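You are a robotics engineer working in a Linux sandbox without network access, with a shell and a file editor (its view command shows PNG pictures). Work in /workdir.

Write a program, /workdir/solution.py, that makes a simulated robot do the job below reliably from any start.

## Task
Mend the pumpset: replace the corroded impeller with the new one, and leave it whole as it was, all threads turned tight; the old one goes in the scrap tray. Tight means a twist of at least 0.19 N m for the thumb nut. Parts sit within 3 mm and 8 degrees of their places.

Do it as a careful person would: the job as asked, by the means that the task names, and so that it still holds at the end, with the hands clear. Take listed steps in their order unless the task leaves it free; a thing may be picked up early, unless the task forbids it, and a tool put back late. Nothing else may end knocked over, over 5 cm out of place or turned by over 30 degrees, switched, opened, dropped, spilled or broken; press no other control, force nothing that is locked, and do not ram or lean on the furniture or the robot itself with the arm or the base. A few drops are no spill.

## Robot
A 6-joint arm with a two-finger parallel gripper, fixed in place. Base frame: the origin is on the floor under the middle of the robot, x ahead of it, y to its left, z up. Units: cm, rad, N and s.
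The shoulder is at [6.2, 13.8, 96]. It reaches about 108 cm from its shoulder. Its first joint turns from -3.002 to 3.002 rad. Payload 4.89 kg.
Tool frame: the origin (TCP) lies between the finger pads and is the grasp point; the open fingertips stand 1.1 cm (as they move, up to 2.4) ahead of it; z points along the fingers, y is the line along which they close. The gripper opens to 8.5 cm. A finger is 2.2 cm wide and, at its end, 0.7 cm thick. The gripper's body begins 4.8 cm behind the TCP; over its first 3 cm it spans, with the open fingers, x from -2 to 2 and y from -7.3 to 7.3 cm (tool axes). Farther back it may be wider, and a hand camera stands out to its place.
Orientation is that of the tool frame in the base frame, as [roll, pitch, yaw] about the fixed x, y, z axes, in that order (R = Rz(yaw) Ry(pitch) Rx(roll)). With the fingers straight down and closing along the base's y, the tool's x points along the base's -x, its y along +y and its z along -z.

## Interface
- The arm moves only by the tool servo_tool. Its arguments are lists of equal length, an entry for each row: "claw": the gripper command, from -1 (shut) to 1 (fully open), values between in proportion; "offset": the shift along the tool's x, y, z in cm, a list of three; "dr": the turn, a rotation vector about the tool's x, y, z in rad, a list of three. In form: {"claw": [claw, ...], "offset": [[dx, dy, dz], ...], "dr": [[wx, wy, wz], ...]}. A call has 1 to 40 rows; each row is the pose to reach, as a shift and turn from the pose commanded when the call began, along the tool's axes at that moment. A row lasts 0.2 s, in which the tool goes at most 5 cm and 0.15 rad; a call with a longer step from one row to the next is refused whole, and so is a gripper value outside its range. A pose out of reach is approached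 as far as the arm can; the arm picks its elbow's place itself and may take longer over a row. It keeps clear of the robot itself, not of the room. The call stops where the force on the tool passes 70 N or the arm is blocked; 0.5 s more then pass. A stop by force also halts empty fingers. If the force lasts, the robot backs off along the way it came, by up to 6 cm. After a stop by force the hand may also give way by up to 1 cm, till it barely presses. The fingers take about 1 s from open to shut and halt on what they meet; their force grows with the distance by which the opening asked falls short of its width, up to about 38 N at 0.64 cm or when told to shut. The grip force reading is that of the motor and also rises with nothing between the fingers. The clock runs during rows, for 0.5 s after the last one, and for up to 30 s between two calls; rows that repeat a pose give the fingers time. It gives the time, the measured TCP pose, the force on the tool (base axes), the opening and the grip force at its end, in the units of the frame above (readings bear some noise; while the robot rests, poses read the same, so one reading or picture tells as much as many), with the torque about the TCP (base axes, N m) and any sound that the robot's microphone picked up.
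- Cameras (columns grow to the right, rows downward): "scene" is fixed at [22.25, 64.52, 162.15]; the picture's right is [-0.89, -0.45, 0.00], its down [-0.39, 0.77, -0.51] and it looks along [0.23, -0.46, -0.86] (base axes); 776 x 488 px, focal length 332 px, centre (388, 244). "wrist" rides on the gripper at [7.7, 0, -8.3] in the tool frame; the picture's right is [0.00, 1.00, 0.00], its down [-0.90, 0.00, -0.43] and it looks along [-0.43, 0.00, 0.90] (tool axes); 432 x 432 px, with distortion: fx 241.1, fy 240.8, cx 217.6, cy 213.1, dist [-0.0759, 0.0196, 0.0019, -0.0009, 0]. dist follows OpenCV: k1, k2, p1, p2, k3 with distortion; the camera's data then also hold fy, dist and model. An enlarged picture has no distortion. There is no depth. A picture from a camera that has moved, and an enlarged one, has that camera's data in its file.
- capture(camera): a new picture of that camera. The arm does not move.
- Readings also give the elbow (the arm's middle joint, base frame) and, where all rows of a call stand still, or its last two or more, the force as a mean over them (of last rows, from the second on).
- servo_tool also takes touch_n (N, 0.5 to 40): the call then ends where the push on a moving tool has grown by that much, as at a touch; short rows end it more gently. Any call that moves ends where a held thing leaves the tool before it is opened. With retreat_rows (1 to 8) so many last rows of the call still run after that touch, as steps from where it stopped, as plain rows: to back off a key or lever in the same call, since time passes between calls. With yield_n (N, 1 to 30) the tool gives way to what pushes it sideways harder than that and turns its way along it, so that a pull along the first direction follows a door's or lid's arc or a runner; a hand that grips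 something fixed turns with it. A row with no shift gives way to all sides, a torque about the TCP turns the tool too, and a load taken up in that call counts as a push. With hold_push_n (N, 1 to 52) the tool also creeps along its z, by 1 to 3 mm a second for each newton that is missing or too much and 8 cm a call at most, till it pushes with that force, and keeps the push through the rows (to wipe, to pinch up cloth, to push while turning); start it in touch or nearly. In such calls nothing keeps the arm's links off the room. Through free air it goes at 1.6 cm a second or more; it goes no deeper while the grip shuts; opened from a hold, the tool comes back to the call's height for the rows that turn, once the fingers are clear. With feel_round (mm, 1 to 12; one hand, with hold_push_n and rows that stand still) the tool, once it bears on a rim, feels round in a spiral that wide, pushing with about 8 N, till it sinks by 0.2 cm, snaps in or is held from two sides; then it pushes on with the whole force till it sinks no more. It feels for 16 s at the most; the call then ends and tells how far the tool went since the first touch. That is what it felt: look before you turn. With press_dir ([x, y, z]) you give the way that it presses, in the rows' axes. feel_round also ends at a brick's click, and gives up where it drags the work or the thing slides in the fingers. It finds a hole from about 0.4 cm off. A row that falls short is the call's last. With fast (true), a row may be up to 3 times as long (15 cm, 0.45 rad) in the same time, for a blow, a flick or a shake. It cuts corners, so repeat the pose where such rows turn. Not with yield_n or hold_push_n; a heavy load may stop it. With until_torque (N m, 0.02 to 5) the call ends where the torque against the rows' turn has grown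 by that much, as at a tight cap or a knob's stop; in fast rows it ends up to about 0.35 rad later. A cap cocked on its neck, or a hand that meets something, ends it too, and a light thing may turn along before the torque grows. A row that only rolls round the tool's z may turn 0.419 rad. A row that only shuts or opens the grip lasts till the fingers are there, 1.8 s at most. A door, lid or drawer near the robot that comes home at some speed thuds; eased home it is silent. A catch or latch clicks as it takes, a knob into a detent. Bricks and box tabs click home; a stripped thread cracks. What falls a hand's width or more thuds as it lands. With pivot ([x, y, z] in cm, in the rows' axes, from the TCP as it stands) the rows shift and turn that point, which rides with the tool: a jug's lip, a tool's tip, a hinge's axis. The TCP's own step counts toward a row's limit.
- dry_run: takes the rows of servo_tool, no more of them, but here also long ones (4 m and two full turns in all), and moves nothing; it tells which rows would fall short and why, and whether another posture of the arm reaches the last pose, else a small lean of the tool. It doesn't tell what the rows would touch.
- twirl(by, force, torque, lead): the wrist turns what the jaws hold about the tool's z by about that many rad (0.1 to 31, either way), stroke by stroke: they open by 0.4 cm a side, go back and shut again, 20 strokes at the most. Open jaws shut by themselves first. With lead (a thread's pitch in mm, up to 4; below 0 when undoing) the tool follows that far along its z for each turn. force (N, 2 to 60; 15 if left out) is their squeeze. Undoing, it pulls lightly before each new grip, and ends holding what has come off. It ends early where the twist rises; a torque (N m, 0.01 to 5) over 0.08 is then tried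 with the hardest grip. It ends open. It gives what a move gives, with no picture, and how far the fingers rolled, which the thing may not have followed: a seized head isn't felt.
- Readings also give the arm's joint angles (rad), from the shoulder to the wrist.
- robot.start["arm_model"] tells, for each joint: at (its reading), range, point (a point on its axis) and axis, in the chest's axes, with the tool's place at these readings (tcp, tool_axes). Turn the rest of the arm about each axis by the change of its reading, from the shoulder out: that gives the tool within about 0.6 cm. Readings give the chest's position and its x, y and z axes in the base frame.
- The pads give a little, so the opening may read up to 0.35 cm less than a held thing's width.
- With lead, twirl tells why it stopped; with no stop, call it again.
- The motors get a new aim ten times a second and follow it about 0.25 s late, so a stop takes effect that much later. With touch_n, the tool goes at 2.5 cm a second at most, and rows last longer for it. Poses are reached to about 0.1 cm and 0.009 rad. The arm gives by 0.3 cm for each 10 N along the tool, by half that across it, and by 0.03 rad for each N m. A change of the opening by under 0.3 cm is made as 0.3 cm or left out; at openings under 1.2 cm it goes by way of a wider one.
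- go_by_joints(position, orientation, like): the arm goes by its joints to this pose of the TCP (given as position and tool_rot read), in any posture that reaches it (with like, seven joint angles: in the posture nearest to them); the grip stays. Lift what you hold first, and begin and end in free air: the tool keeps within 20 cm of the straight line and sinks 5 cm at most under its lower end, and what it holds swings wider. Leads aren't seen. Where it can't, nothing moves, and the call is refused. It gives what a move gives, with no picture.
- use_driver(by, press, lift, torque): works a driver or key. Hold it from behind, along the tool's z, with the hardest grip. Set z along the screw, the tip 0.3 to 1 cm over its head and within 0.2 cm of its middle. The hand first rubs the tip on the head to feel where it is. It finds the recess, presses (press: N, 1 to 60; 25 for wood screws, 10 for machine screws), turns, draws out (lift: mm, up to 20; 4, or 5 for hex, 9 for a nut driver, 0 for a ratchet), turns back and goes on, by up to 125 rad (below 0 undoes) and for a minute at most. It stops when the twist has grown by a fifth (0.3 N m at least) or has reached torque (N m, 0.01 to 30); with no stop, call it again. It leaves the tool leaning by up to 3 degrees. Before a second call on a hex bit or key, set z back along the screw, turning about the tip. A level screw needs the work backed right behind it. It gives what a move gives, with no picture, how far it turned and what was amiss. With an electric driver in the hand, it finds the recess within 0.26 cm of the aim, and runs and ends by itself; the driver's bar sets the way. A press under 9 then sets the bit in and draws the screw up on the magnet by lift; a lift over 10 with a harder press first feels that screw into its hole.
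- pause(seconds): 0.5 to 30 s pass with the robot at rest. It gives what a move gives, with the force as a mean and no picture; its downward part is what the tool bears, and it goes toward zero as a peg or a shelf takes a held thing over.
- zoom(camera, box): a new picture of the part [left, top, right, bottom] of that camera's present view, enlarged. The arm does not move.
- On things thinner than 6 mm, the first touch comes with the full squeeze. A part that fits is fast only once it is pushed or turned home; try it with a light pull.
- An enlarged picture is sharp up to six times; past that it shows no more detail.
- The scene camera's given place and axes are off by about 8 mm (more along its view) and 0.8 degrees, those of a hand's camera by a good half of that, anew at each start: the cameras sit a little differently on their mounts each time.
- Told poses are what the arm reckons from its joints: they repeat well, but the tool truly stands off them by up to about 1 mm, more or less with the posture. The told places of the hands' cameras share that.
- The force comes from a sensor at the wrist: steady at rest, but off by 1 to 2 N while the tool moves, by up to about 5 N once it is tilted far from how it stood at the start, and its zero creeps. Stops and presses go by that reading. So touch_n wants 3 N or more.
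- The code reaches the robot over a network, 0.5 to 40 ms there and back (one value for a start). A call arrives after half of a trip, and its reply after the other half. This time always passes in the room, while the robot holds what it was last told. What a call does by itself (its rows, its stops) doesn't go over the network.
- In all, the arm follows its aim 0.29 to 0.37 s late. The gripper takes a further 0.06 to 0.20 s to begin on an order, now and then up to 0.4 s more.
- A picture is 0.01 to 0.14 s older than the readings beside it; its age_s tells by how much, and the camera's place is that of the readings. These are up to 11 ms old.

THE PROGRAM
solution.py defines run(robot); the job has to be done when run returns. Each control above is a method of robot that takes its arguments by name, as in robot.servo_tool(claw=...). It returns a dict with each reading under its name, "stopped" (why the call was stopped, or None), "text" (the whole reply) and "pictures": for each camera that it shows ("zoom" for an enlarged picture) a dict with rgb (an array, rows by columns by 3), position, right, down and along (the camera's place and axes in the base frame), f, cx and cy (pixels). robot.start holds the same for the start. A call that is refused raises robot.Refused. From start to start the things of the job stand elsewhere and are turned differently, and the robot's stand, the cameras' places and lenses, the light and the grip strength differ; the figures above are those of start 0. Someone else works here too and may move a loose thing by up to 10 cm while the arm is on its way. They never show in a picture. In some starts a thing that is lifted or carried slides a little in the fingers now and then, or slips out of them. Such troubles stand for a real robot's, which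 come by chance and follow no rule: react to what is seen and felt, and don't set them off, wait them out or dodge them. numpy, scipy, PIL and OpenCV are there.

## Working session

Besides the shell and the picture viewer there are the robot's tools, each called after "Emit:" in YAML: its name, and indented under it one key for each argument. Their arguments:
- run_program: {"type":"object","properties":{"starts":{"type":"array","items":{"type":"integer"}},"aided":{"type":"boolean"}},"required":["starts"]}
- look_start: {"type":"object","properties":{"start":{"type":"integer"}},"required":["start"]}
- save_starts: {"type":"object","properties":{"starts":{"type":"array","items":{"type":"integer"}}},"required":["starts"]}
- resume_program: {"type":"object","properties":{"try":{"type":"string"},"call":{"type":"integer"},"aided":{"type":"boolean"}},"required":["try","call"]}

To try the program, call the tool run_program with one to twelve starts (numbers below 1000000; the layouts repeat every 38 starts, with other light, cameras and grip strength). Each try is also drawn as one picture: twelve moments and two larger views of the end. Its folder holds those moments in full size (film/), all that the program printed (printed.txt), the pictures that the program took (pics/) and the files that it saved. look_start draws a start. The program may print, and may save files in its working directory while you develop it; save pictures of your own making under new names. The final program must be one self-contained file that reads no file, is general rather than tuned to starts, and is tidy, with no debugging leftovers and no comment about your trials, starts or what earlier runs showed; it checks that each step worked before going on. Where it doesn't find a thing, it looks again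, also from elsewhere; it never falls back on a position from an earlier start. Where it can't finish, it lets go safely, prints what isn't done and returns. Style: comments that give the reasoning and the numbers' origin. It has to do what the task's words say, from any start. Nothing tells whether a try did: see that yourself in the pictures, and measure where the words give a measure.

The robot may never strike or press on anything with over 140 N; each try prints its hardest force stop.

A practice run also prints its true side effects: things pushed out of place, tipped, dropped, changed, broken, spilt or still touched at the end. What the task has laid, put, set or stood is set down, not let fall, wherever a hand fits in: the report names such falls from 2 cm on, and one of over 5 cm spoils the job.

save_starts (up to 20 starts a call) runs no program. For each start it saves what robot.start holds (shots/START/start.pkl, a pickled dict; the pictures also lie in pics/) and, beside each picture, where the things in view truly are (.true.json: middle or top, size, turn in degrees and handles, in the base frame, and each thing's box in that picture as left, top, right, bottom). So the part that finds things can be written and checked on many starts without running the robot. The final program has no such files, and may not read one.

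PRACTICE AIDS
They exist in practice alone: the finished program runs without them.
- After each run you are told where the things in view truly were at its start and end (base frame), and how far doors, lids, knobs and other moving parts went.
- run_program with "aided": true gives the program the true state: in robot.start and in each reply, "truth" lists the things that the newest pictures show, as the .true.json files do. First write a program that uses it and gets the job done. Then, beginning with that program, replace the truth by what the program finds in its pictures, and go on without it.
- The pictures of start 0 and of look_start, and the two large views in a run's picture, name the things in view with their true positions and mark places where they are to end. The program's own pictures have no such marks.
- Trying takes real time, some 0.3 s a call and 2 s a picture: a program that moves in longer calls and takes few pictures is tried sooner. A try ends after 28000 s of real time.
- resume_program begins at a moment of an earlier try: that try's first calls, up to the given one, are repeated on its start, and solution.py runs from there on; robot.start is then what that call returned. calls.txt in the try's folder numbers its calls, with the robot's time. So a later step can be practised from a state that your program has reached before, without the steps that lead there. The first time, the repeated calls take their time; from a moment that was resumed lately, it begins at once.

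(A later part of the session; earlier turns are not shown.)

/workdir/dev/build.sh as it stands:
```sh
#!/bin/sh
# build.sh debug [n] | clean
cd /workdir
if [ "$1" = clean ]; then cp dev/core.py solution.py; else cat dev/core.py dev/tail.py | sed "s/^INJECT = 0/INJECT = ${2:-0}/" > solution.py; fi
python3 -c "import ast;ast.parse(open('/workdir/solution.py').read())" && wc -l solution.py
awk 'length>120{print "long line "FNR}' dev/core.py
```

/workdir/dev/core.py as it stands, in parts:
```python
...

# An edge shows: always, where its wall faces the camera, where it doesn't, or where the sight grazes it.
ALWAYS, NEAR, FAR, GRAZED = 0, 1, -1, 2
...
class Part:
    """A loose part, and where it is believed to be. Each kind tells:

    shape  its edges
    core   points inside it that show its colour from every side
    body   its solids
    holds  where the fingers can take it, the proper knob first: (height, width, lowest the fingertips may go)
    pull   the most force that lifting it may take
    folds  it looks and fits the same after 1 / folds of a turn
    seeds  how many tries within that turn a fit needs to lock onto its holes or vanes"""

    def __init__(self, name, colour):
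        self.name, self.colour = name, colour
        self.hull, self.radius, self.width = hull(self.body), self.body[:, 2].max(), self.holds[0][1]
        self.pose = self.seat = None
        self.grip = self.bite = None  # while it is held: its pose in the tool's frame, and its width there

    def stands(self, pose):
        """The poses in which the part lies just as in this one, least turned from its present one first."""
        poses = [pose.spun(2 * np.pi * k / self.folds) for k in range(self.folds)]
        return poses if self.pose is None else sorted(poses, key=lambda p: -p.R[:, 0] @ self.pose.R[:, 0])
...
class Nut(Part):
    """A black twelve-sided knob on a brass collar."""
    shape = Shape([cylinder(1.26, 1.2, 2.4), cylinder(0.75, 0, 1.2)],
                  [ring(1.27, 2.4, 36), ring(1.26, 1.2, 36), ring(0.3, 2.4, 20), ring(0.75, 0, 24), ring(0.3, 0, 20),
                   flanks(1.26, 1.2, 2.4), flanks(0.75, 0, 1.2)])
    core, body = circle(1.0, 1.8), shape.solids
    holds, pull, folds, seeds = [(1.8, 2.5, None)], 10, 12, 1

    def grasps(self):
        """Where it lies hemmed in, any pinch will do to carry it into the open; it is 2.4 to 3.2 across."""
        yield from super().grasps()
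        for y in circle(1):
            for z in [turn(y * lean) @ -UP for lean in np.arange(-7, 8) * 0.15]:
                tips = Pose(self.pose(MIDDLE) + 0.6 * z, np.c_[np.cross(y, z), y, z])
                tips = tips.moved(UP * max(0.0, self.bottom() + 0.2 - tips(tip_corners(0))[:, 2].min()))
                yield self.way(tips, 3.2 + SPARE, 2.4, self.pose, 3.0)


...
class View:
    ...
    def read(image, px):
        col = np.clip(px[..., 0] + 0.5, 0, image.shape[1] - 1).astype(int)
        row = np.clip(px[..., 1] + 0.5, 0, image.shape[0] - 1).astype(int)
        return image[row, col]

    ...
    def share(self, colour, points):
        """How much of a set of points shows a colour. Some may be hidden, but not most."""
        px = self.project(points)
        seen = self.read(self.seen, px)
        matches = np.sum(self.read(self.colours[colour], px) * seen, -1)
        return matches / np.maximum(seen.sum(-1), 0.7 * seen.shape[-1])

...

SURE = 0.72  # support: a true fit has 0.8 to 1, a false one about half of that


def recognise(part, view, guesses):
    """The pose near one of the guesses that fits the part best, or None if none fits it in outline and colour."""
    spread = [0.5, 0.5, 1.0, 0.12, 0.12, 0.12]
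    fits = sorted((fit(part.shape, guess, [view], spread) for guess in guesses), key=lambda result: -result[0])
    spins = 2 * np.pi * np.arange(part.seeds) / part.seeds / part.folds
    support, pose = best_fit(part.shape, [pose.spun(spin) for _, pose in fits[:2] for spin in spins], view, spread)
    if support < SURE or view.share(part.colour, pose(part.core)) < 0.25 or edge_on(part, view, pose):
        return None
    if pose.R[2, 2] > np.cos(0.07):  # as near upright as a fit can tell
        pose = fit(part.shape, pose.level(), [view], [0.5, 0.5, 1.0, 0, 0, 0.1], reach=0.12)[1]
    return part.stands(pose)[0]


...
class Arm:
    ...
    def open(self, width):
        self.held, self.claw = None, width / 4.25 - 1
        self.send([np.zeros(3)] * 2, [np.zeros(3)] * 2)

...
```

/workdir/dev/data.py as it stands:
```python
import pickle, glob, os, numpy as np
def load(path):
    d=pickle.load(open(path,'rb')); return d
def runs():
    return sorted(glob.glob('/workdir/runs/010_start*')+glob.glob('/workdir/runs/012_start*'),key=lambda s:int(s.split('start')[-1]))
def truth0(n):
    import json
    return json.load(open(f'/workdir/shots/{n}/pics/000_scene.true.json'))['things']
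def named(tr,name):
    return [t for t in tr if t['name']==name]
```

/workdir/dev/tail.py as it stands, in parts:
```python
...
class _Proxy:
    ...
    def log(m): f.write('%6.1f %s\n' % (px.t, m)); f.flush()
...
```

Emit:
run_program:
  starts: [6,15,1,2,4,5,7,10]
  aided: true

```text
start 6: the program ran to its end; ended at 1635 s after 1331 calls; force stops 0; side effects: sparepump nut1 on the floor; picture: runs/022_start6/film.png
truly, at the start (base frame, cm): new impeller middle [81.6, 51.4, 75.2], turned 75.0 degrees; pump cover middle [66.1, 59.0, 91.4], turned -45.0 degrees; thumb nut middle [62.8, 55.7, 92.1], turned -45.0 degrees; thumb nut middle [70.7, 57.8, 92.1], turned -45.0 degrees; thumb nut middle [64.9, 63.6, 92.1], turned -45.0 degrees; scrap tray top [47.4, 78.5, 74.4], turned -45.0 degrees
truly, at the end (base frame, cm): pump cover middle [66.1, 59.1, 91.4], turned -45.0 degrees; thumb nut middle [62.8, 55.7, 92.1], turned 42.0 degrees; thumb nut middle [74.2, -5.7, 1.1], turned 174.0 degrees; thumb nut middle [48.9, 43.1, 75.2], turned 159.0 degrees; corroded impeller middle [47.1, 77.7, 75.6], turned -7.0 degrees; scrap tray top [47.4, 78.5, 74.4], turned -45.0 degrees
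take off nut 1: the thumb nut slipped out of the fingers
put the cover back: the cover slipped out of the fingers
run on nut 2: the thumb nut slipped out of the fingers
run on nut 2: the hand has no room or reach for the thumb nut
run on nut 2: the thumb nut is nowhere to be seen
run on nut 2: the thumb nut is nowhere to be seen
run on nut 2: the thumb nut is nowhere to be seen
run on nut 2: the thumb nut is nowhere to be seen
run on nut 2: the thumb nut is nowhere to be seen
Not done: run on nut 2; run on nut 3; tighten nut 1; tighten nut 2; tighten nut 3; check the closed pump

start 15: the program ran to its end; ended at 1320 s after 582 calls; force stops 0; side effects: none; picture: runs/022_start15/film.png
truly, at the start (base frame, cm): new impeller middle [70.9, 57.3, 75.2], turned -51.0 degrees; pump cover middle [55.5, 62.6, 91.4], turned -45.0 degrees; thumb nut middle [52.2, 59.3, 92.1], turned -45.0 degrees; thumb nut middle [60.0, 61.4, 92.1], turned -45.0 degrees; thumb nut middle [54.3, 67.1, 92.1], turned -45.0 degrees; scrap tray top [36.8, 82.0, 74.4], turned -45.0 degrees
truly, at the end (base frame, cm): pump cover middle [55.5, 62.6, 91.4], turned -45.0 degrees; thumb nut middle [52.2, 59.3, 92.1], turned 158.0 degrees; thumb nut middle [60.0, 61.4, 92.1], turned -151.0 degrees; thumb nut middle [54.3, 67.1, 92.1], turned 157.0 degrees; corroded impeller middle [36.7, 81.2, 75.6], turned -14.0 degrees; scrap tray top [36.8, 82.0, 74.4], turned -45.0 degrees; leaflet middle [88.1, 67.6, 87.3], turned -31.0 degrees; scrap tray middle [36.8, 82.0, 75.2], turned -45.0 degrees
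press the new impeller home: the new impeller slipped out of the fingers
press the new impeller home: the new impeller slipped out of the fingers
put the cover back: the cover slipped out of the fingers
run on nut 2: the thumb nut slipped out of the fingers
The pumpset is mended.

start 1: the program ran to its end; ended at 1310 s after 570 calls; force stops 0; side effects: none; picture: runs/022_start1/film.png
truly, at the start (base frame, cm): new impeller middle [74.4, 16.2, 75.2], turned 160.0 degrees; pump cover middle [58.5, 20.0, 91.4], turned -90.0 degrees; thumb nut middle [53.8, 20.0, 92.1], turned -90.0 degrees; thumb nut middle [60.9, 15.9, 92.1], turned -90.0 degrees; thumb nut middle [60.8, 24.1, 92.1], turned -90.0 degrees; scrap tray top [59.0, 47.0, 74.4], turned -90.0 degrees
truly, at the end (base frame, cm): pump cover middle [58.6, 20.0, 91.4], turned -90.0 degrees; thumb nut middle [53.8, 20.0, 92.1], turned 37.0 degrees; thumb nut middle [60.8, 15.9, 92.1], turned 101.0 degrees; thumb nut middle [60.8, 24.1, 92.1], turned -6.0 degrees; corroded impeller middle [58.3, 46.3, 75.6], turned -74.0 degrees; scrap tray top [59.0, 47.0, 74.4], turned -90.0 degrees; scrap tray middle [59.0, 47.0, 75.2], turned -90.0 degrees
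press the new impeller home: the new impeller slipped out of the fingers
press the new impeller home: the new impeller slipped out of the fingers
press the new impeller home: the new impeller slipped out of the fingers
run on nut 3: the thumb nut slipped out of the fingers
The pumpset is mended.

start 2: the program ran to its end; ended at 1282 s after 559 calls; force stops 0; side effects: none; picture: runs/022_start2/film.png
truly, at the start (base frame, cm): new impeller middle [52.9, 34.1, 75.2], turned 13.0 degrees; pump cover middle [62.6, 48.5, 91.4], turned -45.0 degrees; thumb nut middle [59.2, 45.1, 92.1], turned -45.0 degrees; thumb nut middle [67.1, 47.2, 92.1], turned -45.0 degrees; thumb nut middle [61.3, 53.0, 92.1], turned -45.0 degrees; scrap tray top [43.8, 67.9, 74.4], turned -45.0 degrees
truly, at the end (base frame, cm): pump cover middle [62.6, 48.6, 91.4], turned -45.0 degrees; thumb nut middle [59.2, 45.1, 92.1], turned -86.0 degrees; thumb nut middle [67.1, 47.2, 92.1], turned 102.0 degrees; thumb nut middle [61.3, 53.0, 92.1], turned -29.0 degrees; corroded impeller middle [43.6, 67.2, 75.6], turned -24.0 degrees; scrap tray top [43.8, 67.9, 74.4], turned -45.0 degrees; scrap tray middle [43.8, 67.9, 75.2], turned -45.0 degrees; leaflet middle [98.4, 48.6, 87.3], turned -32.0 degrees
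take off nut 1: the thumb nut slipped out of the fingers
take off nut 3: the thumb nut slipped out of the fingers
press the new impeller home: the new impeller is no longer where it was
press the new impeller home: the new impeller slipped out of the fingers
press the new impeller home: the new impeller is no longer where it was
The pumpset is mended.

start 4: the program ran to its end; ended at 548 s after 246 calls; force stops 0; side effects: none; picture: runs/022_start4/film.png
truly, at the start (base frame, cm): new impeller middle [43.1, 30.9, 75.2], turned -99.0 degrees; pump cover middle [55.5, 48.4, 91.4], turned -45.0 degrees; thumb nut middle [52.2, 45.1, 92.1], turned -45.0 degrees; thumb nut middle [60.0, 47.2, 92.1], turned -45.0 degrees; thumb nut middle [54.3, 53.0, 92.1], turned -45.0 degrees; scrap tray top [36.8, 67.9, 74.4], turned -45.0 degrees
truly, at the end (base frame, cm): new impeller middle [43.1, 30.9, 75.2], turned -99.0 degrees; pump cover middle [55.5, 48.4, 91.4], turned -45.0 degrees; thumb nut middle [40.6, 39.6, 75.2], turned 144.0 degrees; thumb nut middle [35.7, 35.6, 75.2], turned -174.0 degrees; thumb nut middle [53.2, 43.8, 92.1], turned 164.0 degrees; scrap tray top [36.8, 67.9, 74.4], turned -45.0 degrees
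take off nut 3: the thumb nut slipped out of the fingers
take off nut 3: the thumb nut is no longer where it was
take off nut 3: the thumb nut is no longer where it was
take off nut 3: the thumb nut is no longer where it was
take off nut 3: the hand has no room or reach for the thumb nut
take off nut 3: the thumb nut is no longer where it was
take off nut 3: the thumb nut is no longer where it was
Not done: take off nut 3; take off the cover; measure the impeller's seat; put the old impeller in the scrap tray; press the new impeller home; put the cover back; run on nut 1; run on nut 2; run on nut 3; tighten nut 1; tighten nut 2; tighten nut 3; check the closed pump

start 5: the program ran to its end; ended at 1285 s after 539 calls; force stops 0; side effects: none; picture: runs/022_start5/film.png
truly, at the start (base frame, cm): new impeller middle [34.3, 61.6, 75.2], turned -175.0 degrees; pump cover middle [51.9, 59.1, 91.4], turned -45.0 degrees; thumb nut middle [48.6, 55.7, 92.1], turned -45.0 degrees; thumb nut middle [56.5, 57.8, 92.1], turned -45.0 degrees; thumb nut middle [50.7, 63.6, 92.1], turned -45.0 degrees; scrap tray top [33.2, 78.5, 74.4], turned -45.0 degrees
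truly, at the end (base frame, cm): pump cover middle [51.9, 59.1, 91.4], turned -45.0 degrees; thumb nut middle [48.6, 55.7, 92.1], turned 151.0 degrees; thumb nut middle [56.5, 57.8, 92.1], turned -50.0 degrees; thumb nut middle [50.7, 63.6, 92.1], turned -69.0 degrees; corroded impeller middle [33.1, 77.8, 75.6], turned -28.0 degrees; scrap tray top [33.2, 78.5, 74.4], turned -45.0 degrees; scrap tray middle [33.2, 78.5, 75.2], turned -45.0 degrees
take off nut 2: the thumb nut slipped out of the fingers
take off nut 3: the thumb nut slipped out of the fingers
The pumpset is mended.

start 7: the program ran to its end; ended at 1169 s after 513 calls; force stops 0; side effects: none; picture: runs/022_start7/film.png
truly, at the start (base frame, cm): new impeller middle [65.2, 41.5, 75.2], turned -51.0 degrees; pump cover middle [62.6, 62.6, 91.4], turned -45.0 degrees; thumb nut middle [59.3, 59.3, 92.1], turned -45.0 degrees; thumb nut middle [67.1, 61.4, 92.1], turned -45.0 degrees; thumb nut middle [61.4, 67.1, 92.1], turned -45.0 degrees; scrap tray top [43.8, 82.0, 74.4], turned -45.0 degrees
truly, at the end (base frame, cm): pump cover middle [62.6, 62.6, 91.4], turned 75.0 degrees; thumb nut middle [59.3, 59.3, 92.1], turned 55.0 degrees; thumb nut middle [67.1, 61.4, 92.1], turned 103.0 degrees; thumb nut middle [61.4, 67.1, 92.1], turned -96.0 degrees; corroded impeller middle [43.3, 81.1, 75.6], turned -33.0 degrees; scrap tray top [43.8, 82.0, 74.4], turned -45.0 degrees; scrap tray middle [43.8, 82.0, 75.2], turned -45.0 degrees
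take off nut 1: the thumb nut slipped out of the fingers
take off nut 3: the thumb nut slipped out of the fingers
take off the cover: the cover slipped out of the fingers
The pumpset is mended.

start 10: the program ran to its end; ended at 1293 s after 628 calls; force stops 0; side effects: none; picture: runs/022_start10/film.png
truly, at the start (base frame, cm): new impeller middle [61.2, 46.1, 75.2], turned -126.0 degrees; pump cover middle [55.5, 62.6, 91.4], turned -45.0 degrees; thumb nut middle [52.2, 59.3, 92.1], turned -45.0 degrees; thumb nut middle [60.0, 61.4, 92.1], turned -45.0 degrees; thumb nut middle [54.3, 67.1, 92.1], turned -45.0 degrees; scrap tray top [36.8, 82.0, 74.4], turned -45.0 degrees
truly, at the end (base frame, cm): pump cover middle [55.6, 62.6, 91.4], turned -45.0 degrees; thumb nut middle [52.2, 59.3, 92.1], turned 151.0 degrees; thumb nut middle [60.0, 61.4, 92.1], turned -33.0 degrees; thumb nut middle [54.3, 67.1, 92.1], turned 105.0 degrees; corroded impeller middle [36.6, 81.2, 75.6], turned -29.0 degrees; scrap tray top [36.8, 82.0, 74.4], turned -45.0 degrees; leaflet middle [88.2, 62.4, 87.3], turned -57.0 degrees; scrap tray middle [36.8, 82.0, 75.2], turned -45.0 degrees
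take off nut 2: the thumb nut slipped out of the fingers
take off nut 2: the thumb nut is no longer where it was
take off nut 3: the thumb nut slipped out of the fingers
take off the cover: the cover slipped out of the fingers
The pumpset is mended.
```

```bash
cd /workdir && grep -v '   fit ' runs/022_start6/log.txt | grep -v ' > ' | grep -B26 -A8 -m1 'no room' | sed 's/| est //; s/ true c/ T/; s/ err.*//' | grep -v -E 'capture|zoom' | cut -c1-200 | head -30; grep -B7 -m1 'no room' runs/022_start6/log.txt | grep TRUTH; grep -E 'TRUTH' runs/022_start6/log.txt | sed -n 3,4p | cut -c1-330
```

```text
 834.2    #373 rows 2  p [65.52, 53.12, 97.77] F [-0.3, -0.1, -0.1] M [0.04, -0.03, -0.01] w 8.51 j6 -0.01  
 834.2    # transit 101.3 
 835.7    #374 rows 4  p [65.53, 53.13, 101.34] F [-0.2, 0.7, -0.8] M [-0.08, -0.01, 0.0] w 8.51 j6 -0.01  
 837.2    #375 rows 4  p [65.55, 53.08, 104.95] F [0.0, 0.1, -0.6] M [0.01, 0.03, -0.01] w 8.48 j6 -0.01  
 837.2 < track False P(65.51 53.13 94.86 y73.7 l0.3) T[62.8, 55.7, 92.1] y42.0 t0
 837.2 < spot True P(61.88 52.96 74.94 y128.1 l79.1) T[62.8, 55.7, 92.1] y42.0 t0
 837.2    # transit 97.3 
 840.0    #380 rows 5  p [70.39, 44.46, 103.92] F [0.0, 0.3, -0.5] M [-0.03, 0.02, 0.0] w 8.48 j6 -0.01  
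 840.0 < track False P(61.88 52.96 74.94 y128.1 l79.1) T[62.8, 55.7, 92.1] y42.0 t0
 840.0    # transit 97.3 
 842.3    #383 rows 7  p [53.47, 44.45, 103.96] F [0.3, 0.2, -0.8] M [0.0, 0.05, 0.0] w 8.48 j6 -0.01  
 842.3 < track False P(61.88 52.96 74.94 y128.1 l79.1) T[62.8, 55.7, 92.1] y42.0 t0
 842.3    # transit 97.3 
 844.5    #386 rows 7  p [53.42, 61.44, 103.92] F [0.1, 0.0, -0.5] M [0.03, 0.03, -0.01] w 8.48 j6 -0.01  
 844.5 < track True P(61.91 52.90 74.86 y126.1 l75.8) T[62.8, 55.7, 92.1] y42.0 t0
 844.5 < find view P(61.91 52.90 74.86 y126.1 l75.8) T[62.8, 55.7, 92.1] y42.0 t0
 844.5 ! choose Mishap('the hand has no room or reach for the thumb nut')
 844.5 ! take Mishap('the hand has no room or reach for the thumb nut')
 844.5 ! fetch Mishap('the hand has no room or reach for the thumb nut')
 844.5 ! fit_nut Mishap('the hand has no room or reach for the thumb nut')
 844.5    TRUTH [('new impeller', [66.1, 59.1, 90.4], 0), ('pump cover', [66.1, 59.1, 91.4], 0), ('thumb nut', [62.8, 55.7, 92.1], 0), ('thumb nut', [74.2, -5.7, 1.1], 67), ('thumb nut', [48.9, 43.1, 
 844.5 < back_off 
 844.5 < height inf P(61.91 52.90 74.86 y126.1 l75.8) T[62.8, 55.7, 92.1] y42.0 t0
 846.5    #389 rows 2  p [53.43, 61.43, 103.93] F [0.0, 0.0, -0.5] M [0.03, 0.01, -0.01] w 8.48 j6 -0.01  
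 846.5    # transit 97.3 
 831.9    TRUTH [('new impeller', [66.1, 59.1, 90.4], 0), ('pump cover', [66.1, 59.1, 91.4], 0), ('thumb nut', [62.8, 55.7, 92.1], 0), ('thumb nut', [74.2, -5.7, 1.1], 67), ('thumb nut', [48.9, 43.1, 75.2], 0), ('corroded impeller', [47.1, 77.7, 75.6], 0), ('scrap tray', None, None), ('leaflet', [97.6, 65.6, 87.3], 0), ('scrap t
 844.5    TRUTH [('new impeller', [66.1, 59.1, 90.4], 0), ('pump cover', [66.1, 59.1, 91.4], 0), ('thumb nut', [62.8, 55.7, 92.1], 0), ('thumb nut', [74.2, -5.7, 1.1], 67), ('thumb nut', [48.9, 43.1, 75.2], 0), ('corroded impeller', [47.1, 77.7, 75.6], 0), ('scrap tray', None, None), ('scrap tray', [47.4, 78.5, 75.2], 0)]
```

```bash
cd /workdir && grep -v ' > ' runs/022_start4/log.txt | awk '/INJECT/{f=1} f' | grep -v -E ' rows | transit|capture|TRUTH|! (park|remove)' | head -48 | sed 's/| est //; s/ true c/ T/; s/ err.*//' | cut -c1-170
```

```text
 316.7  ! INJECT drop thumb nut at r=5.3
 320.1 ! set_down Mishap('the thumb nut slipped out of the fingers')
 320.1 < back_off 
 320.1 < height inf P(53.18 43.83 94.24 y63.7 l0.3) T[53.2, 43.8, 92.1] y164.0 t0
 324.9    #125 zoom [183, 169, 255, 241]
 324.9      fit [0.298 P(52.40 43.53 94.38 y63.8 l7.7)]
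 324.9 < track False P(53.18 43.83 94.24 y63.7 l0.3) T[53.2, 43.8, 92.1] y164.0 t0
 324.9    #126 zoom [185, 96, 263, 175]
 324.9      fit [0.746 P(53.18 44.11 75.79 y35.0 l-80.6)]
 324.9 < spot True P(53.18 44.11 75.79 y129.5 l-80.6) T[40.6, 39.6, 75.2] y144.0 t0
 327.5    #129 zoom [255, 80, 327, 152]
 327.5      fit [0.473 P(52.96 44.27 75.96 y130.5 l-82.7)]
 327.5 < track False P(53.18 44.11 75.79 y129.5 l-80.6) T[40.6, 39.6, 75.2] y144.0 t0
 329.6    #132 zoom [200, 181, 272, 253]
 329.6      fit [0.455 P(53.19 44.01 75.30 y120.9 l-65.7)]
 329.6 < track False P(53.18 44.11 75.79 y129.5 l-80.6) T[40.6, 39.6, 75.2] y144.0 t0
 331.8    #135 zoom [102, 117, 174, 189]
 331.8      fit [0.775 P(52.51 44.66 76.42 y129.6 l-81.0)]
 331.8 < track True P(52.51 44.66 76.42 y129.6 l-81.0) T[40.6, 39.6, 75.2] y144.0 t0
 331.8 < find view P(52.51 44.66 76.42 y129.6 l-81.0) T[40.6, 39.6, 75.2] y144.0 t0
 331.8 < choose [Way(P(51.17 42.95 77.70 y-120.0 l-34.4) w2.4 c4.89 roll -0.54 skew 66) 0.000] P(52.51 44.66 76.42 y129.6 l-81.0) T[40.6, 39.6, 75.2] y144.0 t0
 348.9    #140 zoom [182, 169, 254, 241]
 348.9      fit [0.484 P(52.97 45.02 76.73 y125.3 l-76.8)]
 348.9 < track False P(52.51 44.66 76.42 y129.6 l-81.0) T[40.6, 39.6, 75.2] y144.0 t0
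 348.9 ! take Mishap('the thumb nut is no longer where it was')
 352.8 < back_off 
 352.8 < height inf P(52.51 44.66 76.42 y129.6 l-81.0) T[40.6, 39.6, 75.2] y144.0 t0
 360.8    #147 zoom [180, 112, 252, 184]
 360.8      fit [0.757 P(52.17 45.02 76.02 y129.4 l-80.8)]
 360.8 < track True P(52.17 45.02 76.02 y129.4 l-80.8) T[40.6, 39.6, 75.2] y144.0 t0
 362.7    #150 zoom [254, 82, 326, 154]
 362.7      fit [0.679 P(52.66 45.57 76.19 y129.8 l-81.4)]
 362.7 < track False P(52.17 45.02 76.02 y129.4 l-80.8) T[40.6, 39.6, 75.2] y144.0 t0
 364.9    #153 zoom [198, 182, 270, 254]
 364.9      fit [0.414 P(51.82 45.03 76.08 y124.8 l-73.4)]
 364.9 < track False P(52.17 45.02 76.02 y129.4 l-80.8) T[40.6, 39.6, 75.2] y144.0 t0
 367.0    #156 zoom [101, 115, 173, 187]
 367.0      fit [0.761 P(52.25 44.79 76.92 y129.2 l-80.1)]
 367.0 < track True P(52.25 44.79 76.92 y129.2 l-80.1) T[40.6, 39.6, 75.2] y144.0 t0
 367.0 < find view P(52.25 44.79 76.92 y129.2 l-80.1) T[40.6, 39.6, 75.2] y144.0 t0
 367.0 < choose [Way(P(50.72 42.74 77.82 y60.0 l-51.6) w2.4 c6.27 roll 2.66 skew 50) 0.000] P(52.25 44.79 76.92 y129.2 l-80.1) T[40.6, 39.6, 75.2] y144.0 t0
 390.4    #162 zoom [184, 161, 256, 233]
 390.4      fit [0.563 P(51.79 44.40 77.03 y124.9 l-70.6)]
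 390.4 < track False P(52.25 44.79 76.92 y129.2 l-80.1) T[40.6, 39.6, 75.2] y144.0 t0
 390.4 ! take Mishap('the thumb nut is no longer where it was')
 394.9 < back_off 
 394.9 < height inf P(52.25 44.79 76.92 y129.2 l-80.1) T[40.6, 39.6, 75.2] y144.0 t0
 407.5    #170 zoom [180, 112, 252, 184]
```

```bash
cd /workdir && cat > dev/t_stat.py <<'EOF'
import glob, re, sys, numpy as np
T = {}
for f in sorted(sum([glob.glob('runs/%s_*/log.txt' % r) for r in sys.argv[1:]], [])):
    last = None; part = None
    for l in open(f):
        m = re.search(r'     fit \[([\d.]+) P\(.* l([-\d.]+)\)', l)
        if m: last = float(m[1]); lean = abs(float(m[2]))
        m = re.search(r'> (track|spot) \[(\w+)', l)
        if m: part = m[2]
        m = re.search(r'< (track|spot) True .* err (\[.*?\])', l)
        if m:
            e = np.linalg.norm(eval(m[2]))
            T.setdefault((part, 'lying' if lean > 10 else 'upright', e < 1.2), []).append((last, f[5:16], l[:7]))
for k in sorted(T):
    v = sorted(T[k]); s = np.array([x[0] for x in v])
    print(k, len(v), np.percentile(s, [0, 5, 25, 50, 100]).round(2), v[:3] if k[2] else v[-4:])
EOF
python3 dev/t_stat.py 018 020 021 022 | cut -c1-260; sed -n 1,40p dev/dbg.py
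```

```text
('corroded', 'upright', np.True_) 110 [0.81 0.9  0.93 0.95 1.  ] [(0.808, '021_start1/', ' 491.7 '), (0.878, '021_start1/', ' 612.5 '), (0.9, '021_start1/', ' 503.9 ')]
('cover', 'upright', np.True_) 123 [0.74 0.81 0.87 0.95 1.  ] [(0.742, '021_start20', ' 433.0 '), (0.784, '021_start1/', ' 406.8 '), (0.785, '018_start35', ' 337.6 ')]
('new', 'lying', np.True_) 18 [0.73 0.92 0.97 0.98 1.  ] [(0.734, '021_start29', ' 570.7 '), (0.948, '021_start15', ' 518.5 '), (0.95, '021_start29', ' 573.7 ')]
('new', 'upright', np.True_) 103 [0.75 0.82 0.94 0.97 1.  ] [(0.75, '022_start1/', ' 648.8 '), (0.768, '018_start30', '  48.2 '), (0.771, '022_start2/', '  47.7 ')]
('thumb', 'lying', np.False_) 47 [0.72 0.72 0.74 0.76 0.84] [(0.797, '022_start4/', ' 460.4 '), (0.808, '022_start6/', '1503.4 '), (0.825, '022_start6/', ' 854.4 '), (0.836, '022_start6/', '1366.3 ')]
('thumb', 'lying', np.True_) 104 [0.84 0.91 0.95 0.97 1.  ] [(0.839, '018_start35', ' 569.0 '), (0.855, '022_start7/', ' 132.8 '), (0.86, '022_start5/', ' 407.3 ')]
('thumb', 'upright', np.True_) 199 [0.93 0.96 0.97 0.98 1.  ] [(0.932, '021_start29', ' 313.5 '), (0.939, '022_start2/', ' 411.5 '), (0.94, '018_start23', ' 651.3 ')]
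import sys; sys.path.insert(0,'/workdir/dev')
from data import *
from core import *
np.set_printoptions(precision=3,suppress=True,linewidth=200)
def toolpose(l): return Pose(l['position'],Rotation.from_euler('xyz',l['tool_rot']).as_matrix())
def mkview(path,mount=None,wood=None):
    d=load(path); v=View(d[0],mount if mount is not None else d[3].copy(),wood); v.hide_hand(toolpose(d[1]),d[1]['gripper_width']); v.rgb=d[0]['rgb'].astype(np.float32); v.name='/'.join(path.split('/')[-2:]); v.truth=d[2] if len(d)>2 else None; v.tool=toolpose(d[1]); return v
def draw(view,shape=None,pose=None,k=1.5,dbg=None,text=''):
    im=view.rgb[...,::-1].copy(); im=255*(im/255)**0.7
    im[view.seen==0]=im[view.seen==0]*0.7+[50,0,50]
    im=cv2.resize(im.clip(0,255).astype(np.uint8),None,fx=k,fy=k,interpolation=cv2.INTER_CUBIC)
    P=lambda u:tuple(((u+0.5)*k*4-2).round().astype(int).tolist())
    if shape is not None:
        for u in shape.outline(view,pose)[1]: cv2.circle(im,P(u),4,(0,255,0),-1,cv2.LINE_AA,2)
    cv2.putText(im,getattr(view,'name','')[-30:]+' '+text,(4,14),0,0.45,(0,255,255),1)
    return im
def sheet(ims,cols,out='/workdir/dev/m.jpg'):
    ims=list(ims)
    while len(ims)%cols: ims.append(ims[0]*0)
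    cv2.imwrite(out,np.vstack([np.hstack(ims[r*cols:(r+1)*cols]) for r in range(len(ims)//cols)]),[1,92])
def tpose(t):
    return Pose([t['centre'][0],t['centre'][1],t['foot_top_z'][0]]).spun(np.radians(t['yaw']))
def measure(rings, cases, solids, reach=0.08, iters=3):
    """rings: list of dict(r,z,side,at list); cases: list of (view,pose). Estimates r,z of each ring."""
    for g in rings:
        r,z=g['r'],g['z']
        for it in range(iters):
            A=[];b=[];st=[]
            for v,p in cases:
                for at in g.get('at',[(0,0)]):
                    e=square(2*r,z) if g.get('sq') else ring(r,z,48,g.get('side',0),at)
                    sh=Shape([e],solids); pts,px,nm=sh.outline(v,p)
                    if len(pts)==0: continue
                    sc=v.scale(p.p); miss,s,seen=find_edges(v,px,nm,max(2,reach*sc))
                    idx=[np.argmin(np.linalg.norm(e[:,:3]-q,axis=1)) for q in pts]; out=e[idx,3:6]
                    jr=np.sum((v.project(p(pts+1e-3*out))-px)*nm,1)/1e-3/sc; jz=np.sum((v.project(p(pts+1e-3*UP))-px)*nm,1)/1e-3/sc
                    k=seen&(s>0.02); A.append(np.c_[jr,jz][k]); b.append(miss[k]/sc); st.append(s[seen])
            A=np.vstack(A); b=np.concatenate(b); x=np.zeros(2)
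            for _ in range(10):
                w=1/(1+((b-A@x)/0.025)**2); x=np.linalg.solve(A.T*w@A+np.diag([1e-3,g.get('zw',1)]),A.T@(w*b))
```

```bash
cd /workdir && python3 - <<'EOF'
s = open('dev/core.py').read()
def rep(a, b, n=1):
    global s
    assert s.count(a) == n, (a, s.count(a))
    s = s.replace(a, b)
rep('''SURE = 0.72  # support: a true fit has 0.8 to 1, a false one about half of that


''', '')
rep('''# An edge shows: always,''', '''SURE = 0.72  # the share of an outline on edges: a true fit has 0.8 to 1, a false one about half of that

# An edge shows: always,''')
rep('''    seeds  how many tries within that turn a fit needs to lock onto its holes or vanes"""
''', '''    seeds  how many tries within that turn a fit needs to lock onto its holes or vanes
    sure   how well it has to fit where it might be any other thing"""
    sure = SURE
''')
rep('''    holds, pull, folds, seeds = [(1.8, 2.5, None)], 10, 12, 1
''', '''    holds, pull, folds, seeds = [(1.8, 2.5, None)], 10, 12, 1
    sure = 0.85  # so small and plain an outline also fits the motor's ribs fairly well
''')
rep('''    if support < SURE or view.share(part.colour''', '''    if support < part.sure or view.share(part.colour''')
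open('dev/core.py', 'w').write(s)
EOF
sh dev/build.sh debug 3
```

```text
1450 solution.py
```

Emit:
run_program:
  starts: [4,11,12,13,14,16,18,24]
  aided: true

```text
start 4: the program ran to its end; ended at 1644 s after 726 calls; force stops 0; side effects: sparepump cover was dropped, not set down; sparepump worn was dropped, not set down; picture: runs/023_start4/film.png
truly, at the start (base frame, cm): new impeller middle [43.1, 30.9, 75.2], turned -99.0 degrees; pump cover middle [55.5, 48.4, 91.4], turned -45.0 degrees; thumb nut middle [52.2, 45.1, 92.1], turned -45.0 degrees; thumb nut middle [60.0, 47.2, 92.1], turned -45.0 degrees; thumb nut middle [54.3, 53.0, 92.1], turned -45.0 degrees; scrap tray top [36.8, 67.9, 74.4], turned -45.0 degrees
truly, at the end (base frame, cm): pump cover middle [55.5, 48.5, 91.4], turned 75.0 degrees; thumb nut middle [52.2, 45.1, 92.1], turned 163.0 degrees; thumb nut middle [60.0, 47.2, 92.1], turned 156.0 degrees; thumb nut middle [54.3, 53.0, 92.1], turned -75.0 degrees; corroded impeller middle [36.6, 67.2, 75.6], turned 7.0 degrees; scrap tray top [36.8, 67.9, 74.4], turned -45.0 degrees; scrap tray middle [36.8, 67.9, 75.2], turned -45.0 degrees; leaflet middle [90.8, 36.8, 87.3], turned -64.0 degrees
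take off nut 3: the thumb nut slipped out of the fingers
take off the cover: the cover slipped out of the fingers
put the old impeller in the scrap tray: the corroded impeller slipped out of the fingers
put the cover back: the cover slipped out of the fingers
run on nut 2: the thumb nut slipped out of the fingers
run on nut 2: the thumb nut is no longer where it was
run on nut 2: the fingers met something on the way to the thumb nut
The pumpset is mended.

start 11: the program ran to its end; ended at 1550 s after 658 calls; force stops 0; side effects: sparepump impeller was dropped, not set down; sparepump cover was dropped, not set down; picture: runs/023_start11/film.png
truly, at the start (base frame, cm): new impeller middle [53.9, 35.0, 75.2], turned -27.0 degrees; pump cover middle [59.0, 59.1, 91.4], turned -45.0 degrees; thumb nut middle [55.7, 55.7, 92.1], turned -45.0 degrees; thumb nut middle [63.6, 57.9, 92.1], turned -45.0 degrees; thumb nut middle [57.8, 63.6, 92.1], turned -45.0 degrees; scrap tray top [40.3, 78.5, 74.4], turned -45.0 degrees
truly, at the end (base frame, cm): pump cover middle [59.0, 59.1, 91.4], turned -45.0 degrees; thumb nut middle [57.8, 63.6, 92.1], turned 123.0 degrees; thumb nut middle [63.6, 57.9, 92.1], turned 10.0 degrees; thumb nut middle [55.7, 55.7, 92.1], turned 148.0 degrees; corroded impeller middle [39.9, 77.9, 75.6], turned -32.0 degrees; scrap tray top [40.3, 78.5, 74.4], turned -45.0 degrees; scrap tray middle [40.3, 78.5, 75.2], turned -45.0 degrees; leaflet middle [93.7, 64.8, 87.3], turned -54.0 degrees
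press the new impeller home: the new impeller slipped out of the fingers
press the new impeller home: the new impeller slipped out of the fingers
press the new impeller home: the new impeller slipped out of the fingers
put the cover back: the cover slipped out of the fingers
put the cover back: the cover slipped out of the fingers
The pumpset is mended.

start 12: the program ran to its end; ended at 1474 s after 637 calls; force stops 0; side effects: none; picture: runs/023_start12/film.png
truly, at the start (base frame, cm): new impeller middle [51.5, 63.1, 75.2], turned 16.0 degrees; pump cover middle [62.6, 55.5, 91.4], turned -45.0 degrees; thumb nut middle [59.3, 52.2, 92.1], turned -45.0 degrees; thumb nut middle [67.1, 54.3, 92.1], turned -45.0 degrees; thumb nut middle [61.4, 60.0, 92.1], turned -45.0 degrees; scrap tray top [43.8, 75.0, 74.4], turned -45.0 degrees
truly, at the end (base frame, cm): pump cover middle [62.6, 55.5, 91.4], turned -45.0 degrees; thumb nut middle [59.3, 52.2, 92.1], turned -40.0 degrees; thumb nut middle [67.1, 54.3, 92.1], turned 58.0 degrees; thumb nut middle [61.4, 60.0, 92.1], turned 153.0 degrees; corroded impeller middle [43.3, 74.0, 75.6], turned -39.0 degrees; scrap tray top [43.8, 75.0, 74.4], turned -45.0 degrees; leaflet middle [94.2, 58.5, 87.3], turned -64.0 degrees; scrap tray middle [43.8, 75.0, 75.2], turned -45.0 degrees
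take off nut 2: the thumb nut slipped out of the fingers
take off nut 2: the thumb nut slipped out of the fingers
press the new impeller home: the new impeller slipped out of the fingers
run on nut 1: the thumb nut slipped out of the fingers
run on nut 2: the thumb nut slipped out of the fingers
The pumpset is mended.

start 13: the program ran to its end; ended at 1221 s after 1092 calls; force stops 0; side effects: sparepump nut0 on the floor; picture: runs/023_start13/film.png
truly, at the start (base frame, cm): new impeller middle [47.3, 50.6, 75.2], turned -40.0 degrees; pump cover middle [62.6, 48.4, 91.4], turned -45.0 degrees; thumb nut middle [59.3, 45.1, 92.1], turned -45.0 degrees; thumb nut middle [67.1, 47.2, 92.1], turned -45.0 degrees; thumb nut middle [61.4, 53.0, 92.1], turned -45.0 degrees; scrap tray top [43.8, 67.9, 74.4], turned -45.0 degrees
truly, at the end (base frame, cm): pump cover middle [62.5, 48.4, 91.4], turned -45.0 degrees; thumb nut middle [46.7, 40.4, 75.2], turned 105.0 degrees; thumb nut middle [44.6, 33.3, 75.2], turned 96.0 degrees; corroded impeller middle [43.3, 66.9, 75.6], turned -41.0 degrees; scrap tray top [43.8, 67.9, 74.4], turned -45.0 degrees
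run on nut 1: the thumb nut slipped out of the fingers
run on nut 1: the thumb nut is nowhere to be seen
run on nut 1: the thumb nut is nowhere to be seen
run on nut 1: the thumb nut is nowhere to be seen
run on nut 1: the thumb nut is nowhere to be seen
run on nut 1: the thumb nut is nowhere to be seen
run on nut 1: the thumb nut is nowhere to be seen
Not done: run on nut 1; run on nut 2; run on nut 3; tighten nut 1; tighten nut 2; tighten nut 3; check the closed pump

start 14: the program ran to its end; ended at 1336 s after 582 calls; force stops 0; side effects: none; picture: runs/023_start14/film.png
truly, at the start (base frame, cm): new impeller middle [68.7, 42.1, 75.2], turned 90.0 degrees; pump cover middle [66.1, 59.0, 91.4], turned -45.0 degrees; thumb nut middle [62.8, 55.7, 92.1], turned -45.0 degrees; thumb nut middle [70.7, 57.8, 92.1], turned -45.0 degrees; thumb nut middle [64.9, 63.6, 92.1], turned -45.0 degrees; scrap tray top [47.4, 78.5, 74.4], turned -45.0 degrees
truly, at the end (base frame, cm): pump cover middle [66.1, 59.1, 91.4], turned -45.0 degrees; thumb nut middle [70.7, 57.8, 92.1], turned 0.0 degrees; thumb nut middle [62.8, 55.7, 92.1], turned 63.0 degrees; thumb nut middle [64.9, 63.6, 92.1], turned -176.0 degrees; corroded impeller middle [46.8, 77.9, 75.6], turned -22.0 degrees; scrap tray top [47.4, 78.5, 74.4], turned -45.0 degrees; scrap tray middle [47.4, 78.5, 75.2], turned -45.0 degrees; leaflet middle [99.8, 70.0, 87.3], turned -46.0 degrees
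take off nut 1: the thumb nut slipped out of the fingers
take off nut 3: the thumb nut slipped out of the fingers
press the new impeller home: the new impeller slipped out of the fingers
run on nut 1: the thumb nut slipped out of the fingers
The pumpset is mended.

start 16: the program ran to its end; ended at 1118 s after 732 calls; force stops 0; side effects: sparepump cover on the floor; picture: runs/023_start16/film.png
truly, at the start (base frame, cm): new impeller middle [44.7, 39.7, 75.2], turned -8.0 degrees; pump cover middle [62.6, 48.5, 91.4], turned -45.0 degrees; thumb nut middle [59.2, 45.1, 92.1], turned -45.0 degrees; thumb nut middle [67.1, 47.2, 92.1], turned -45.0 degrees; thumb nut middle [61.3, 53.0, 92.1], turned -45.0 degrees; scrap tray top [43.8, 67.9, 74.4], turned -45.0 degrees
truly, at the end (base frame, cm): 
take off nut 1: the thumb nut slipped out of the fingers
take off the cover: the cover slipped out of the fingers
take off the cover: the cover is nowhere to be seen
take off the cover: the cover is nowhere to be seen
take off the cover: the cover is nowhere to be seen
take off the cover: the cover is nowhere to be seen
take off the cover: the cover is nowhere to be seen
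take off the cover: the cover is nowhere to be seen
Not done: take off the cover; measure the impeller's seat; put the old impeller in the scrap tray; press the new impeller home; put the cover back; run on nut 1; run on nut 2; run on nut 3; tighten nut 1; tighten nut 2; tighten nut 3; check the closed pump

start 18: the program ran to its end; ended at 1485 s after 931 calls; force stops 0; side effects: none; picture: runs/023_start18/film.png
truly, at the start (base frame, cm): new impeller middle [68.0, 41.9, 75.2], turned 93.0 degrees; pump cover middle [55.5, 62.6, 91.4], turned -45.0 degrees; thumb nut middle [52.2, 59.3, 92.1], turned -45.0 degrees; thumb nut middle [60.0, 61.4, 92.1], turned -45.0 degrees; thumb nut middle [54.3, 67.1, 92.1], turned -45.0 degrees; scrap tray top [36.7, 82.0, 74.4], turned -45.0 degrees
truly, at the end (base frame, cm): new impeller middle [55.5, 62.7, 90.4], turned 135.0 degrees; pump cover middle [50.5, 58.1, 91.0], turned 67.0 degrees; thumb nut middle [42.6, 47.9, 75.2], turned 177.0 degrees; thumb nut middle [36.8, 55.4, 75.2], turned 145.0 degrees; thumb nut middle [39.5, 44.5, 75.2], turned 10.0 degrees; corroded impeller middle [36.7, 81.4, 75.6], turned -14.0 degrees; scrap tray top [36.7, 82.0, 74.4], turned -45.0 degrees
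take off nut 3: the thumb nut slipped out of the fingers
take off nut 3: the thumb nut slipped out of the fingers
take off the cover: the cover slipped out of the fingers
take off the cover: the cover slipped out of the fingers
put the cover back: the cover slipped out of the fingers
put the cover back: the cover is nowhere to be seen
put the cover back: the cover is nowhere to be seen
put the cover back: the cover is nowhere to be seen
put the cover back: the cover is nowhere to be seen
put the cover back: the cover is nowhere to be seen
put the cover back: the cover is nowhere to be seen
Not done: put the cover back; run on nut 1; run on nut 2; run on nut 3; tighten nut 1; tighten nut 2; tighten nut 3; check the closed pump

start 24: the program ran to its end; ended at 782 s after 909 calls; force stops 0; side effects: sparepump nut0 on the floor; picture: runs/023_start24/film.png
truly, at the start (base frame, cm): new impeller middle [80.2, 42.6, 75.2], turned -74.0 degrees; pump cover middle [69.6, 55.5, 91.4], turned -45.0 degrees; thumb nut middle [66.3, 52.2, 92.1], turned -45.0 degrees; thumb nut middle [74.2, 54.3, 92.1], turned -45.0 degrees; thumb nut middle [68.4, 60.0, 92.1], turned -45.0 degrees; scrap tray top [50.9, 75.0, 74.4], turned -45.0 degrees
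truly, at the end (base frame, cm): new impeller middle [80.2, 42.6, 75.2], turned -74.0 degrees; scrap tray top [50.9, 75.0, 74.4], turned -45.0 degrees
take off nut 1: the thumb nut slipped out of the fingers
take off nut 1: the thumb nut is nowhere to be seen
take off nut 1: the thumb nut is nowhere to be seen
take off nut 1: the thumb nut is nowhere to be seen
take off nut 1: the thumb nut is nowhere to be seen
take off nut 1: the thumb nut is nowhere to be seen
take off nut 1: the thumb nut is nowhere to be seen
Not done: take off nut 1; take off nut 2; take off nut 3; take off the cover; measure the impeller's seat; put the old impeller in the scrap tray; press the new impeller home; put the cover back; run on nut 1; run on nut 2; run on nut 3; tighten nut 1; tighten nut 2; tighten nut 3; check the closed pump
```

```bash
cd /workdir && cat > dev/t_slip.py <<'EOF'
import glob, re, sys, numpy as np
nat = 0; runs = 0
for f in sorted(sum([glob.glob('runs/%s_*/log.txt' % r) for r in sys.argv[2:]], [])):
    L = open(f).read().split('\n'); runs += 1
    m = next((re.search(r'pump P\(([-\d.]+) ([-\d.]+) ([-\d.]+) y([-\d.]+)', l) for l in L if '  pump P' in l), None)
    if not m: continue
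    px, py, pz, yaw = map(float, m.groups()); c, s = np.cos(np.radians(yaw)), np.sin(np.radians(yaw))
    loc = lambda p: np.round([c * (p[0] - px) + s * (p[1] - py), -s * (p[0] - px) + c * (p[1] - py), p[2] - 74], 0).astype(int).tolist()
    seen = None
    for i, l in enumerate(L):
        m = re.search(r"! (\w+) Mishap\('the (.*) slipped", l)
        if m and l[:7] != seen:
            seen = l[:7]; inj = 'INJECT' in L[i - 2]
            if sys.argv[1] == 'n' and inj: continue
            nat += not inj
            p = eval(re.search(r' p (\[.*?\])', L[i - 1])[1])
            prev = next(eval(re.search(r' p (\[.*?\])', k)[1]) for k in L[i - 2::-1] if ' rows ' in k)
            nxt = next((k for k in L[i:] if '< find view' in k or 'nowhere' in k), '')
            e = re.search(r'est P\(([-\d.]+) ([-\d.]+) ([-\d.]+) y[-\d.]+ l([-\d.]+)', nxt)
            print(f[5:16], l[:7], 'INJ' if inj else 'nat', m[2][:8], m[1], 'from', loc(prev), 'at', loc(p), '->', (loc([float(x) for x in e.groups()[:3]]), e[4]) if e else 'LOST')
print('natural', nat, 'in', runs)
EOF
python3 dev/t_slip.py a 023 | grep -E 'LOST|start(4|11|18)|natural'; echo; python3 dev/t_slip.py n 016 017 018 021 022 023
```

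```text
023_start11  495.4  nat new impe insert from [21, 13, 6] at [21, 13, 19] -> ([21, 14, 0], '0.0')
023_start11  527.2  nat new impe lift from [21, 14, 3] at [21, 14, 5] -> ([21, 14, 0], '0.0')
023_start11  565.8  INJ new impe insert from [21, 14, 23] at [5, 3, 23] -> ([17, 13, 0], '0.0')
023_start11  662.8  INJ cover insert from [25, -12, 23] at [6, -3, 23] -> ([12, -12, 2], '-0.6')
023_start11  785.6  INJ cover insert from [25, -11, 23] at [9, -4, 23] -> ([21, 3, 3], '-6.1')
023_start13  587.3  INJ thumb nu insert from [18, 1, 23] at [8, 0, 23] -> LOST
023_start16  427.7  INJ cover set_down from [0, 0, 23] at [6, 2, 23] -> LOST
023_start18  323.7  INJ thumb nu set_down from [-2, -4, 23] at [7, -3, 23] -> ([11, 2, 3], '-0.3')
023_start18  383.3  nat thumb nu set_down from [16, 8, 38] at [16, 8, 7] -> ([15, 6, 1], '67.1')
023_start18  486.1  nat cover set_down from [0, 0, 23] at [14, 9, 23] -> ([16, 17, 2], '-0.3')
023_start18  535.1  nat cover set_down from [24, 26, 50] at [25, 10, 50] -> ([14, -2, 1], '12.8')
023_start18  734.0  INJ cover insert from [26, -9, 23] at [3, -1, 23] -> LOST
023_start24  139.5  INJ thumb nu set_down from [5, 0, 24] at [8, 0, 24] -> LOST
023_start4/  327.4  INJ thumb nu set_down from [-2, -4, 23] at [5, 2, 23] -> ([4, 2, 18], '89.9')
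023_start4/  423.8  INJ cover set_down from [0, 0, 23] at [7, 6, 23] -> ([13, 28, 2], '-0.5')
023_start4/  544.2  nat corroded scrap_old from [0, 0, 23] at [0, -13, 27] -> ([0, -12, 0], '0.0')
023_start4/  725.2  INJ cover insert from [24, 15, 23] at [8, 5, 23] -> ([18, 21, 2], '-0.4')
023_start4/ 1009.9  nat thumb nu insert from [23, -5, 24] at [11, -1, 24] -> ([-13, 7, 1], '89.5')
natural 10 in 8

017_start1/  510.0  nat corroded scrap_old from [18, -11, 6] at [18, -11, 17] -> ([19, -11, 0], '0.0')
017_start15  540.1  nat new impe set_down from [-11, 35, 38] at [11, 17, 38] -> ([12, 16, 0], '7.9')
017_start6/  462.9  nat corroded lift from [0, 0, 19] at [0, 0, 21] -> ([0, 0, 16], '6.5')
017_start6/  616.3  nat new impe insert from [-3, 16, 23] at [0, 3, 23] -> ([-4, 6, 20], '62.6')
017_start6/  807.7  nat thumb nu insert from [18, 1, 6] at [18, 1, 16] -> ([24, 11, 1], '67.0')
017_start8/  526.6  nat corroded set_down from [1, -14, 8] at [1, -14, 37] -> ([1, -12, 3], '-40.9')
017_start9/  646.3  nat cover lift from [17, 10, 3] at [17, 10, 5] -> ([17, 10, 0], '0.0')
017_start9/  830.3  nat thumb nu insert from [23, 3, 6] at [23, 3, 24] -> ([28, 6, 3], '-0.5')
018_start34  238.1  nat thumb nu set_down from [23, 3, 24] at [23, 3, 10] -> ([14, -12, 3], '-0.3')
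018_start34  897.2  nat thumb nu insert from [20, -6, 6] at [20, -6, 24] -> LOST
018_start35  540.7  nat thumb nu insert from [18, 1, 6] at [18, 1, 23] -> ([33, -5, 1], '-89.7')
021_start1/  247.4  nat thumb nu set_down from [19, -5, 7] at [19, -5, 5] -> ([19, -5, 0], '0.0')
021_start15  443.7  nat new impe lift from [-7, 15, 4] at [-7, 15, 6] -> ([-7, 14, 0], '0.0')
021_start20  167.3  nat thumb nu set_down from [23, -10, 8] at [22, -10, 23] -> ([25, -3, 1], '66.8')
021_start20  692.3  nat thumb nu set_down from [19, 3, 40] at [17, 4, 40] -> ([23, -2, 1], '67.6')
021_start20  988.0  nat thumb nu insert from [17, -4, 6] at [17, -4, 24] -> LOST
021_start20 1077.5  nat thumb nu insert from [17, 1, 6] at [17, 1, 24] -> LOST
022_start1/  522.0  nat new impe insert from [-16, 4, 6] at [-16, 4, 18] -> ([-16, 4, 0], '0.0')
022_start15  653.4  nat cover insert from [22, 9, 6] at [22, 9, 18] -> ([22, 9, 0], '0.0')
022_start6/  624.9  nat cover insert from [21, -11, 6] at [21, -11, 17] -> ([21, -11, 0], '0.0')
023_start11  495.4  nat new impe insert from [21, 13, 6] at [21, 13, 19] -> ([21, 14, 0], '0.0')
023_start11  527.2  nat new impe lift from [21, 14, 3] at [21, 14, 5] -> ([21, 14, 0], '0.0')
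023_start12  274.4  nat thumb nu set_down from [2, 3, 23] at [2, 3, 34] -> ([0, -9, 1], '-90.0')
023_start12  974.3  nat thumb nu set_down from [26, 1, 39] at [20, 2, 39] -> ([37, 19, 3], '-0.6')
023_start14  581.6  nat new impe insert from [10, 14, 6] at [10, 14, 23] -> ([10, 14, 0], '0.0')
023_start18  383.3  nat thumb nu set_down from [16, 8, 38] at [16, 8, 7] -> ([15, 6, 1], '67.1')
023_start18  486.1  nat cover set_down from [0, 0, 23] at [14, 9, 23] -> ([16, 17, 2], '-0.3')
023_start18  535.1  nat cover set_down from [24, 26, 50] at [25, 10, 50] -> ([14, -2, 1], '12.8')
023_start4/  544.2  nat corroded scrap_old from [0, 0, 23] at [0, -13, 27] -> ([0, -12, 0], '0.0')
023_start4/ 1009.9  nat thumb nu insert from [23, -5, 24] at [11, -1, 24] -> ([-13, 7, 1], '89.5')
natural 30 in 43
```

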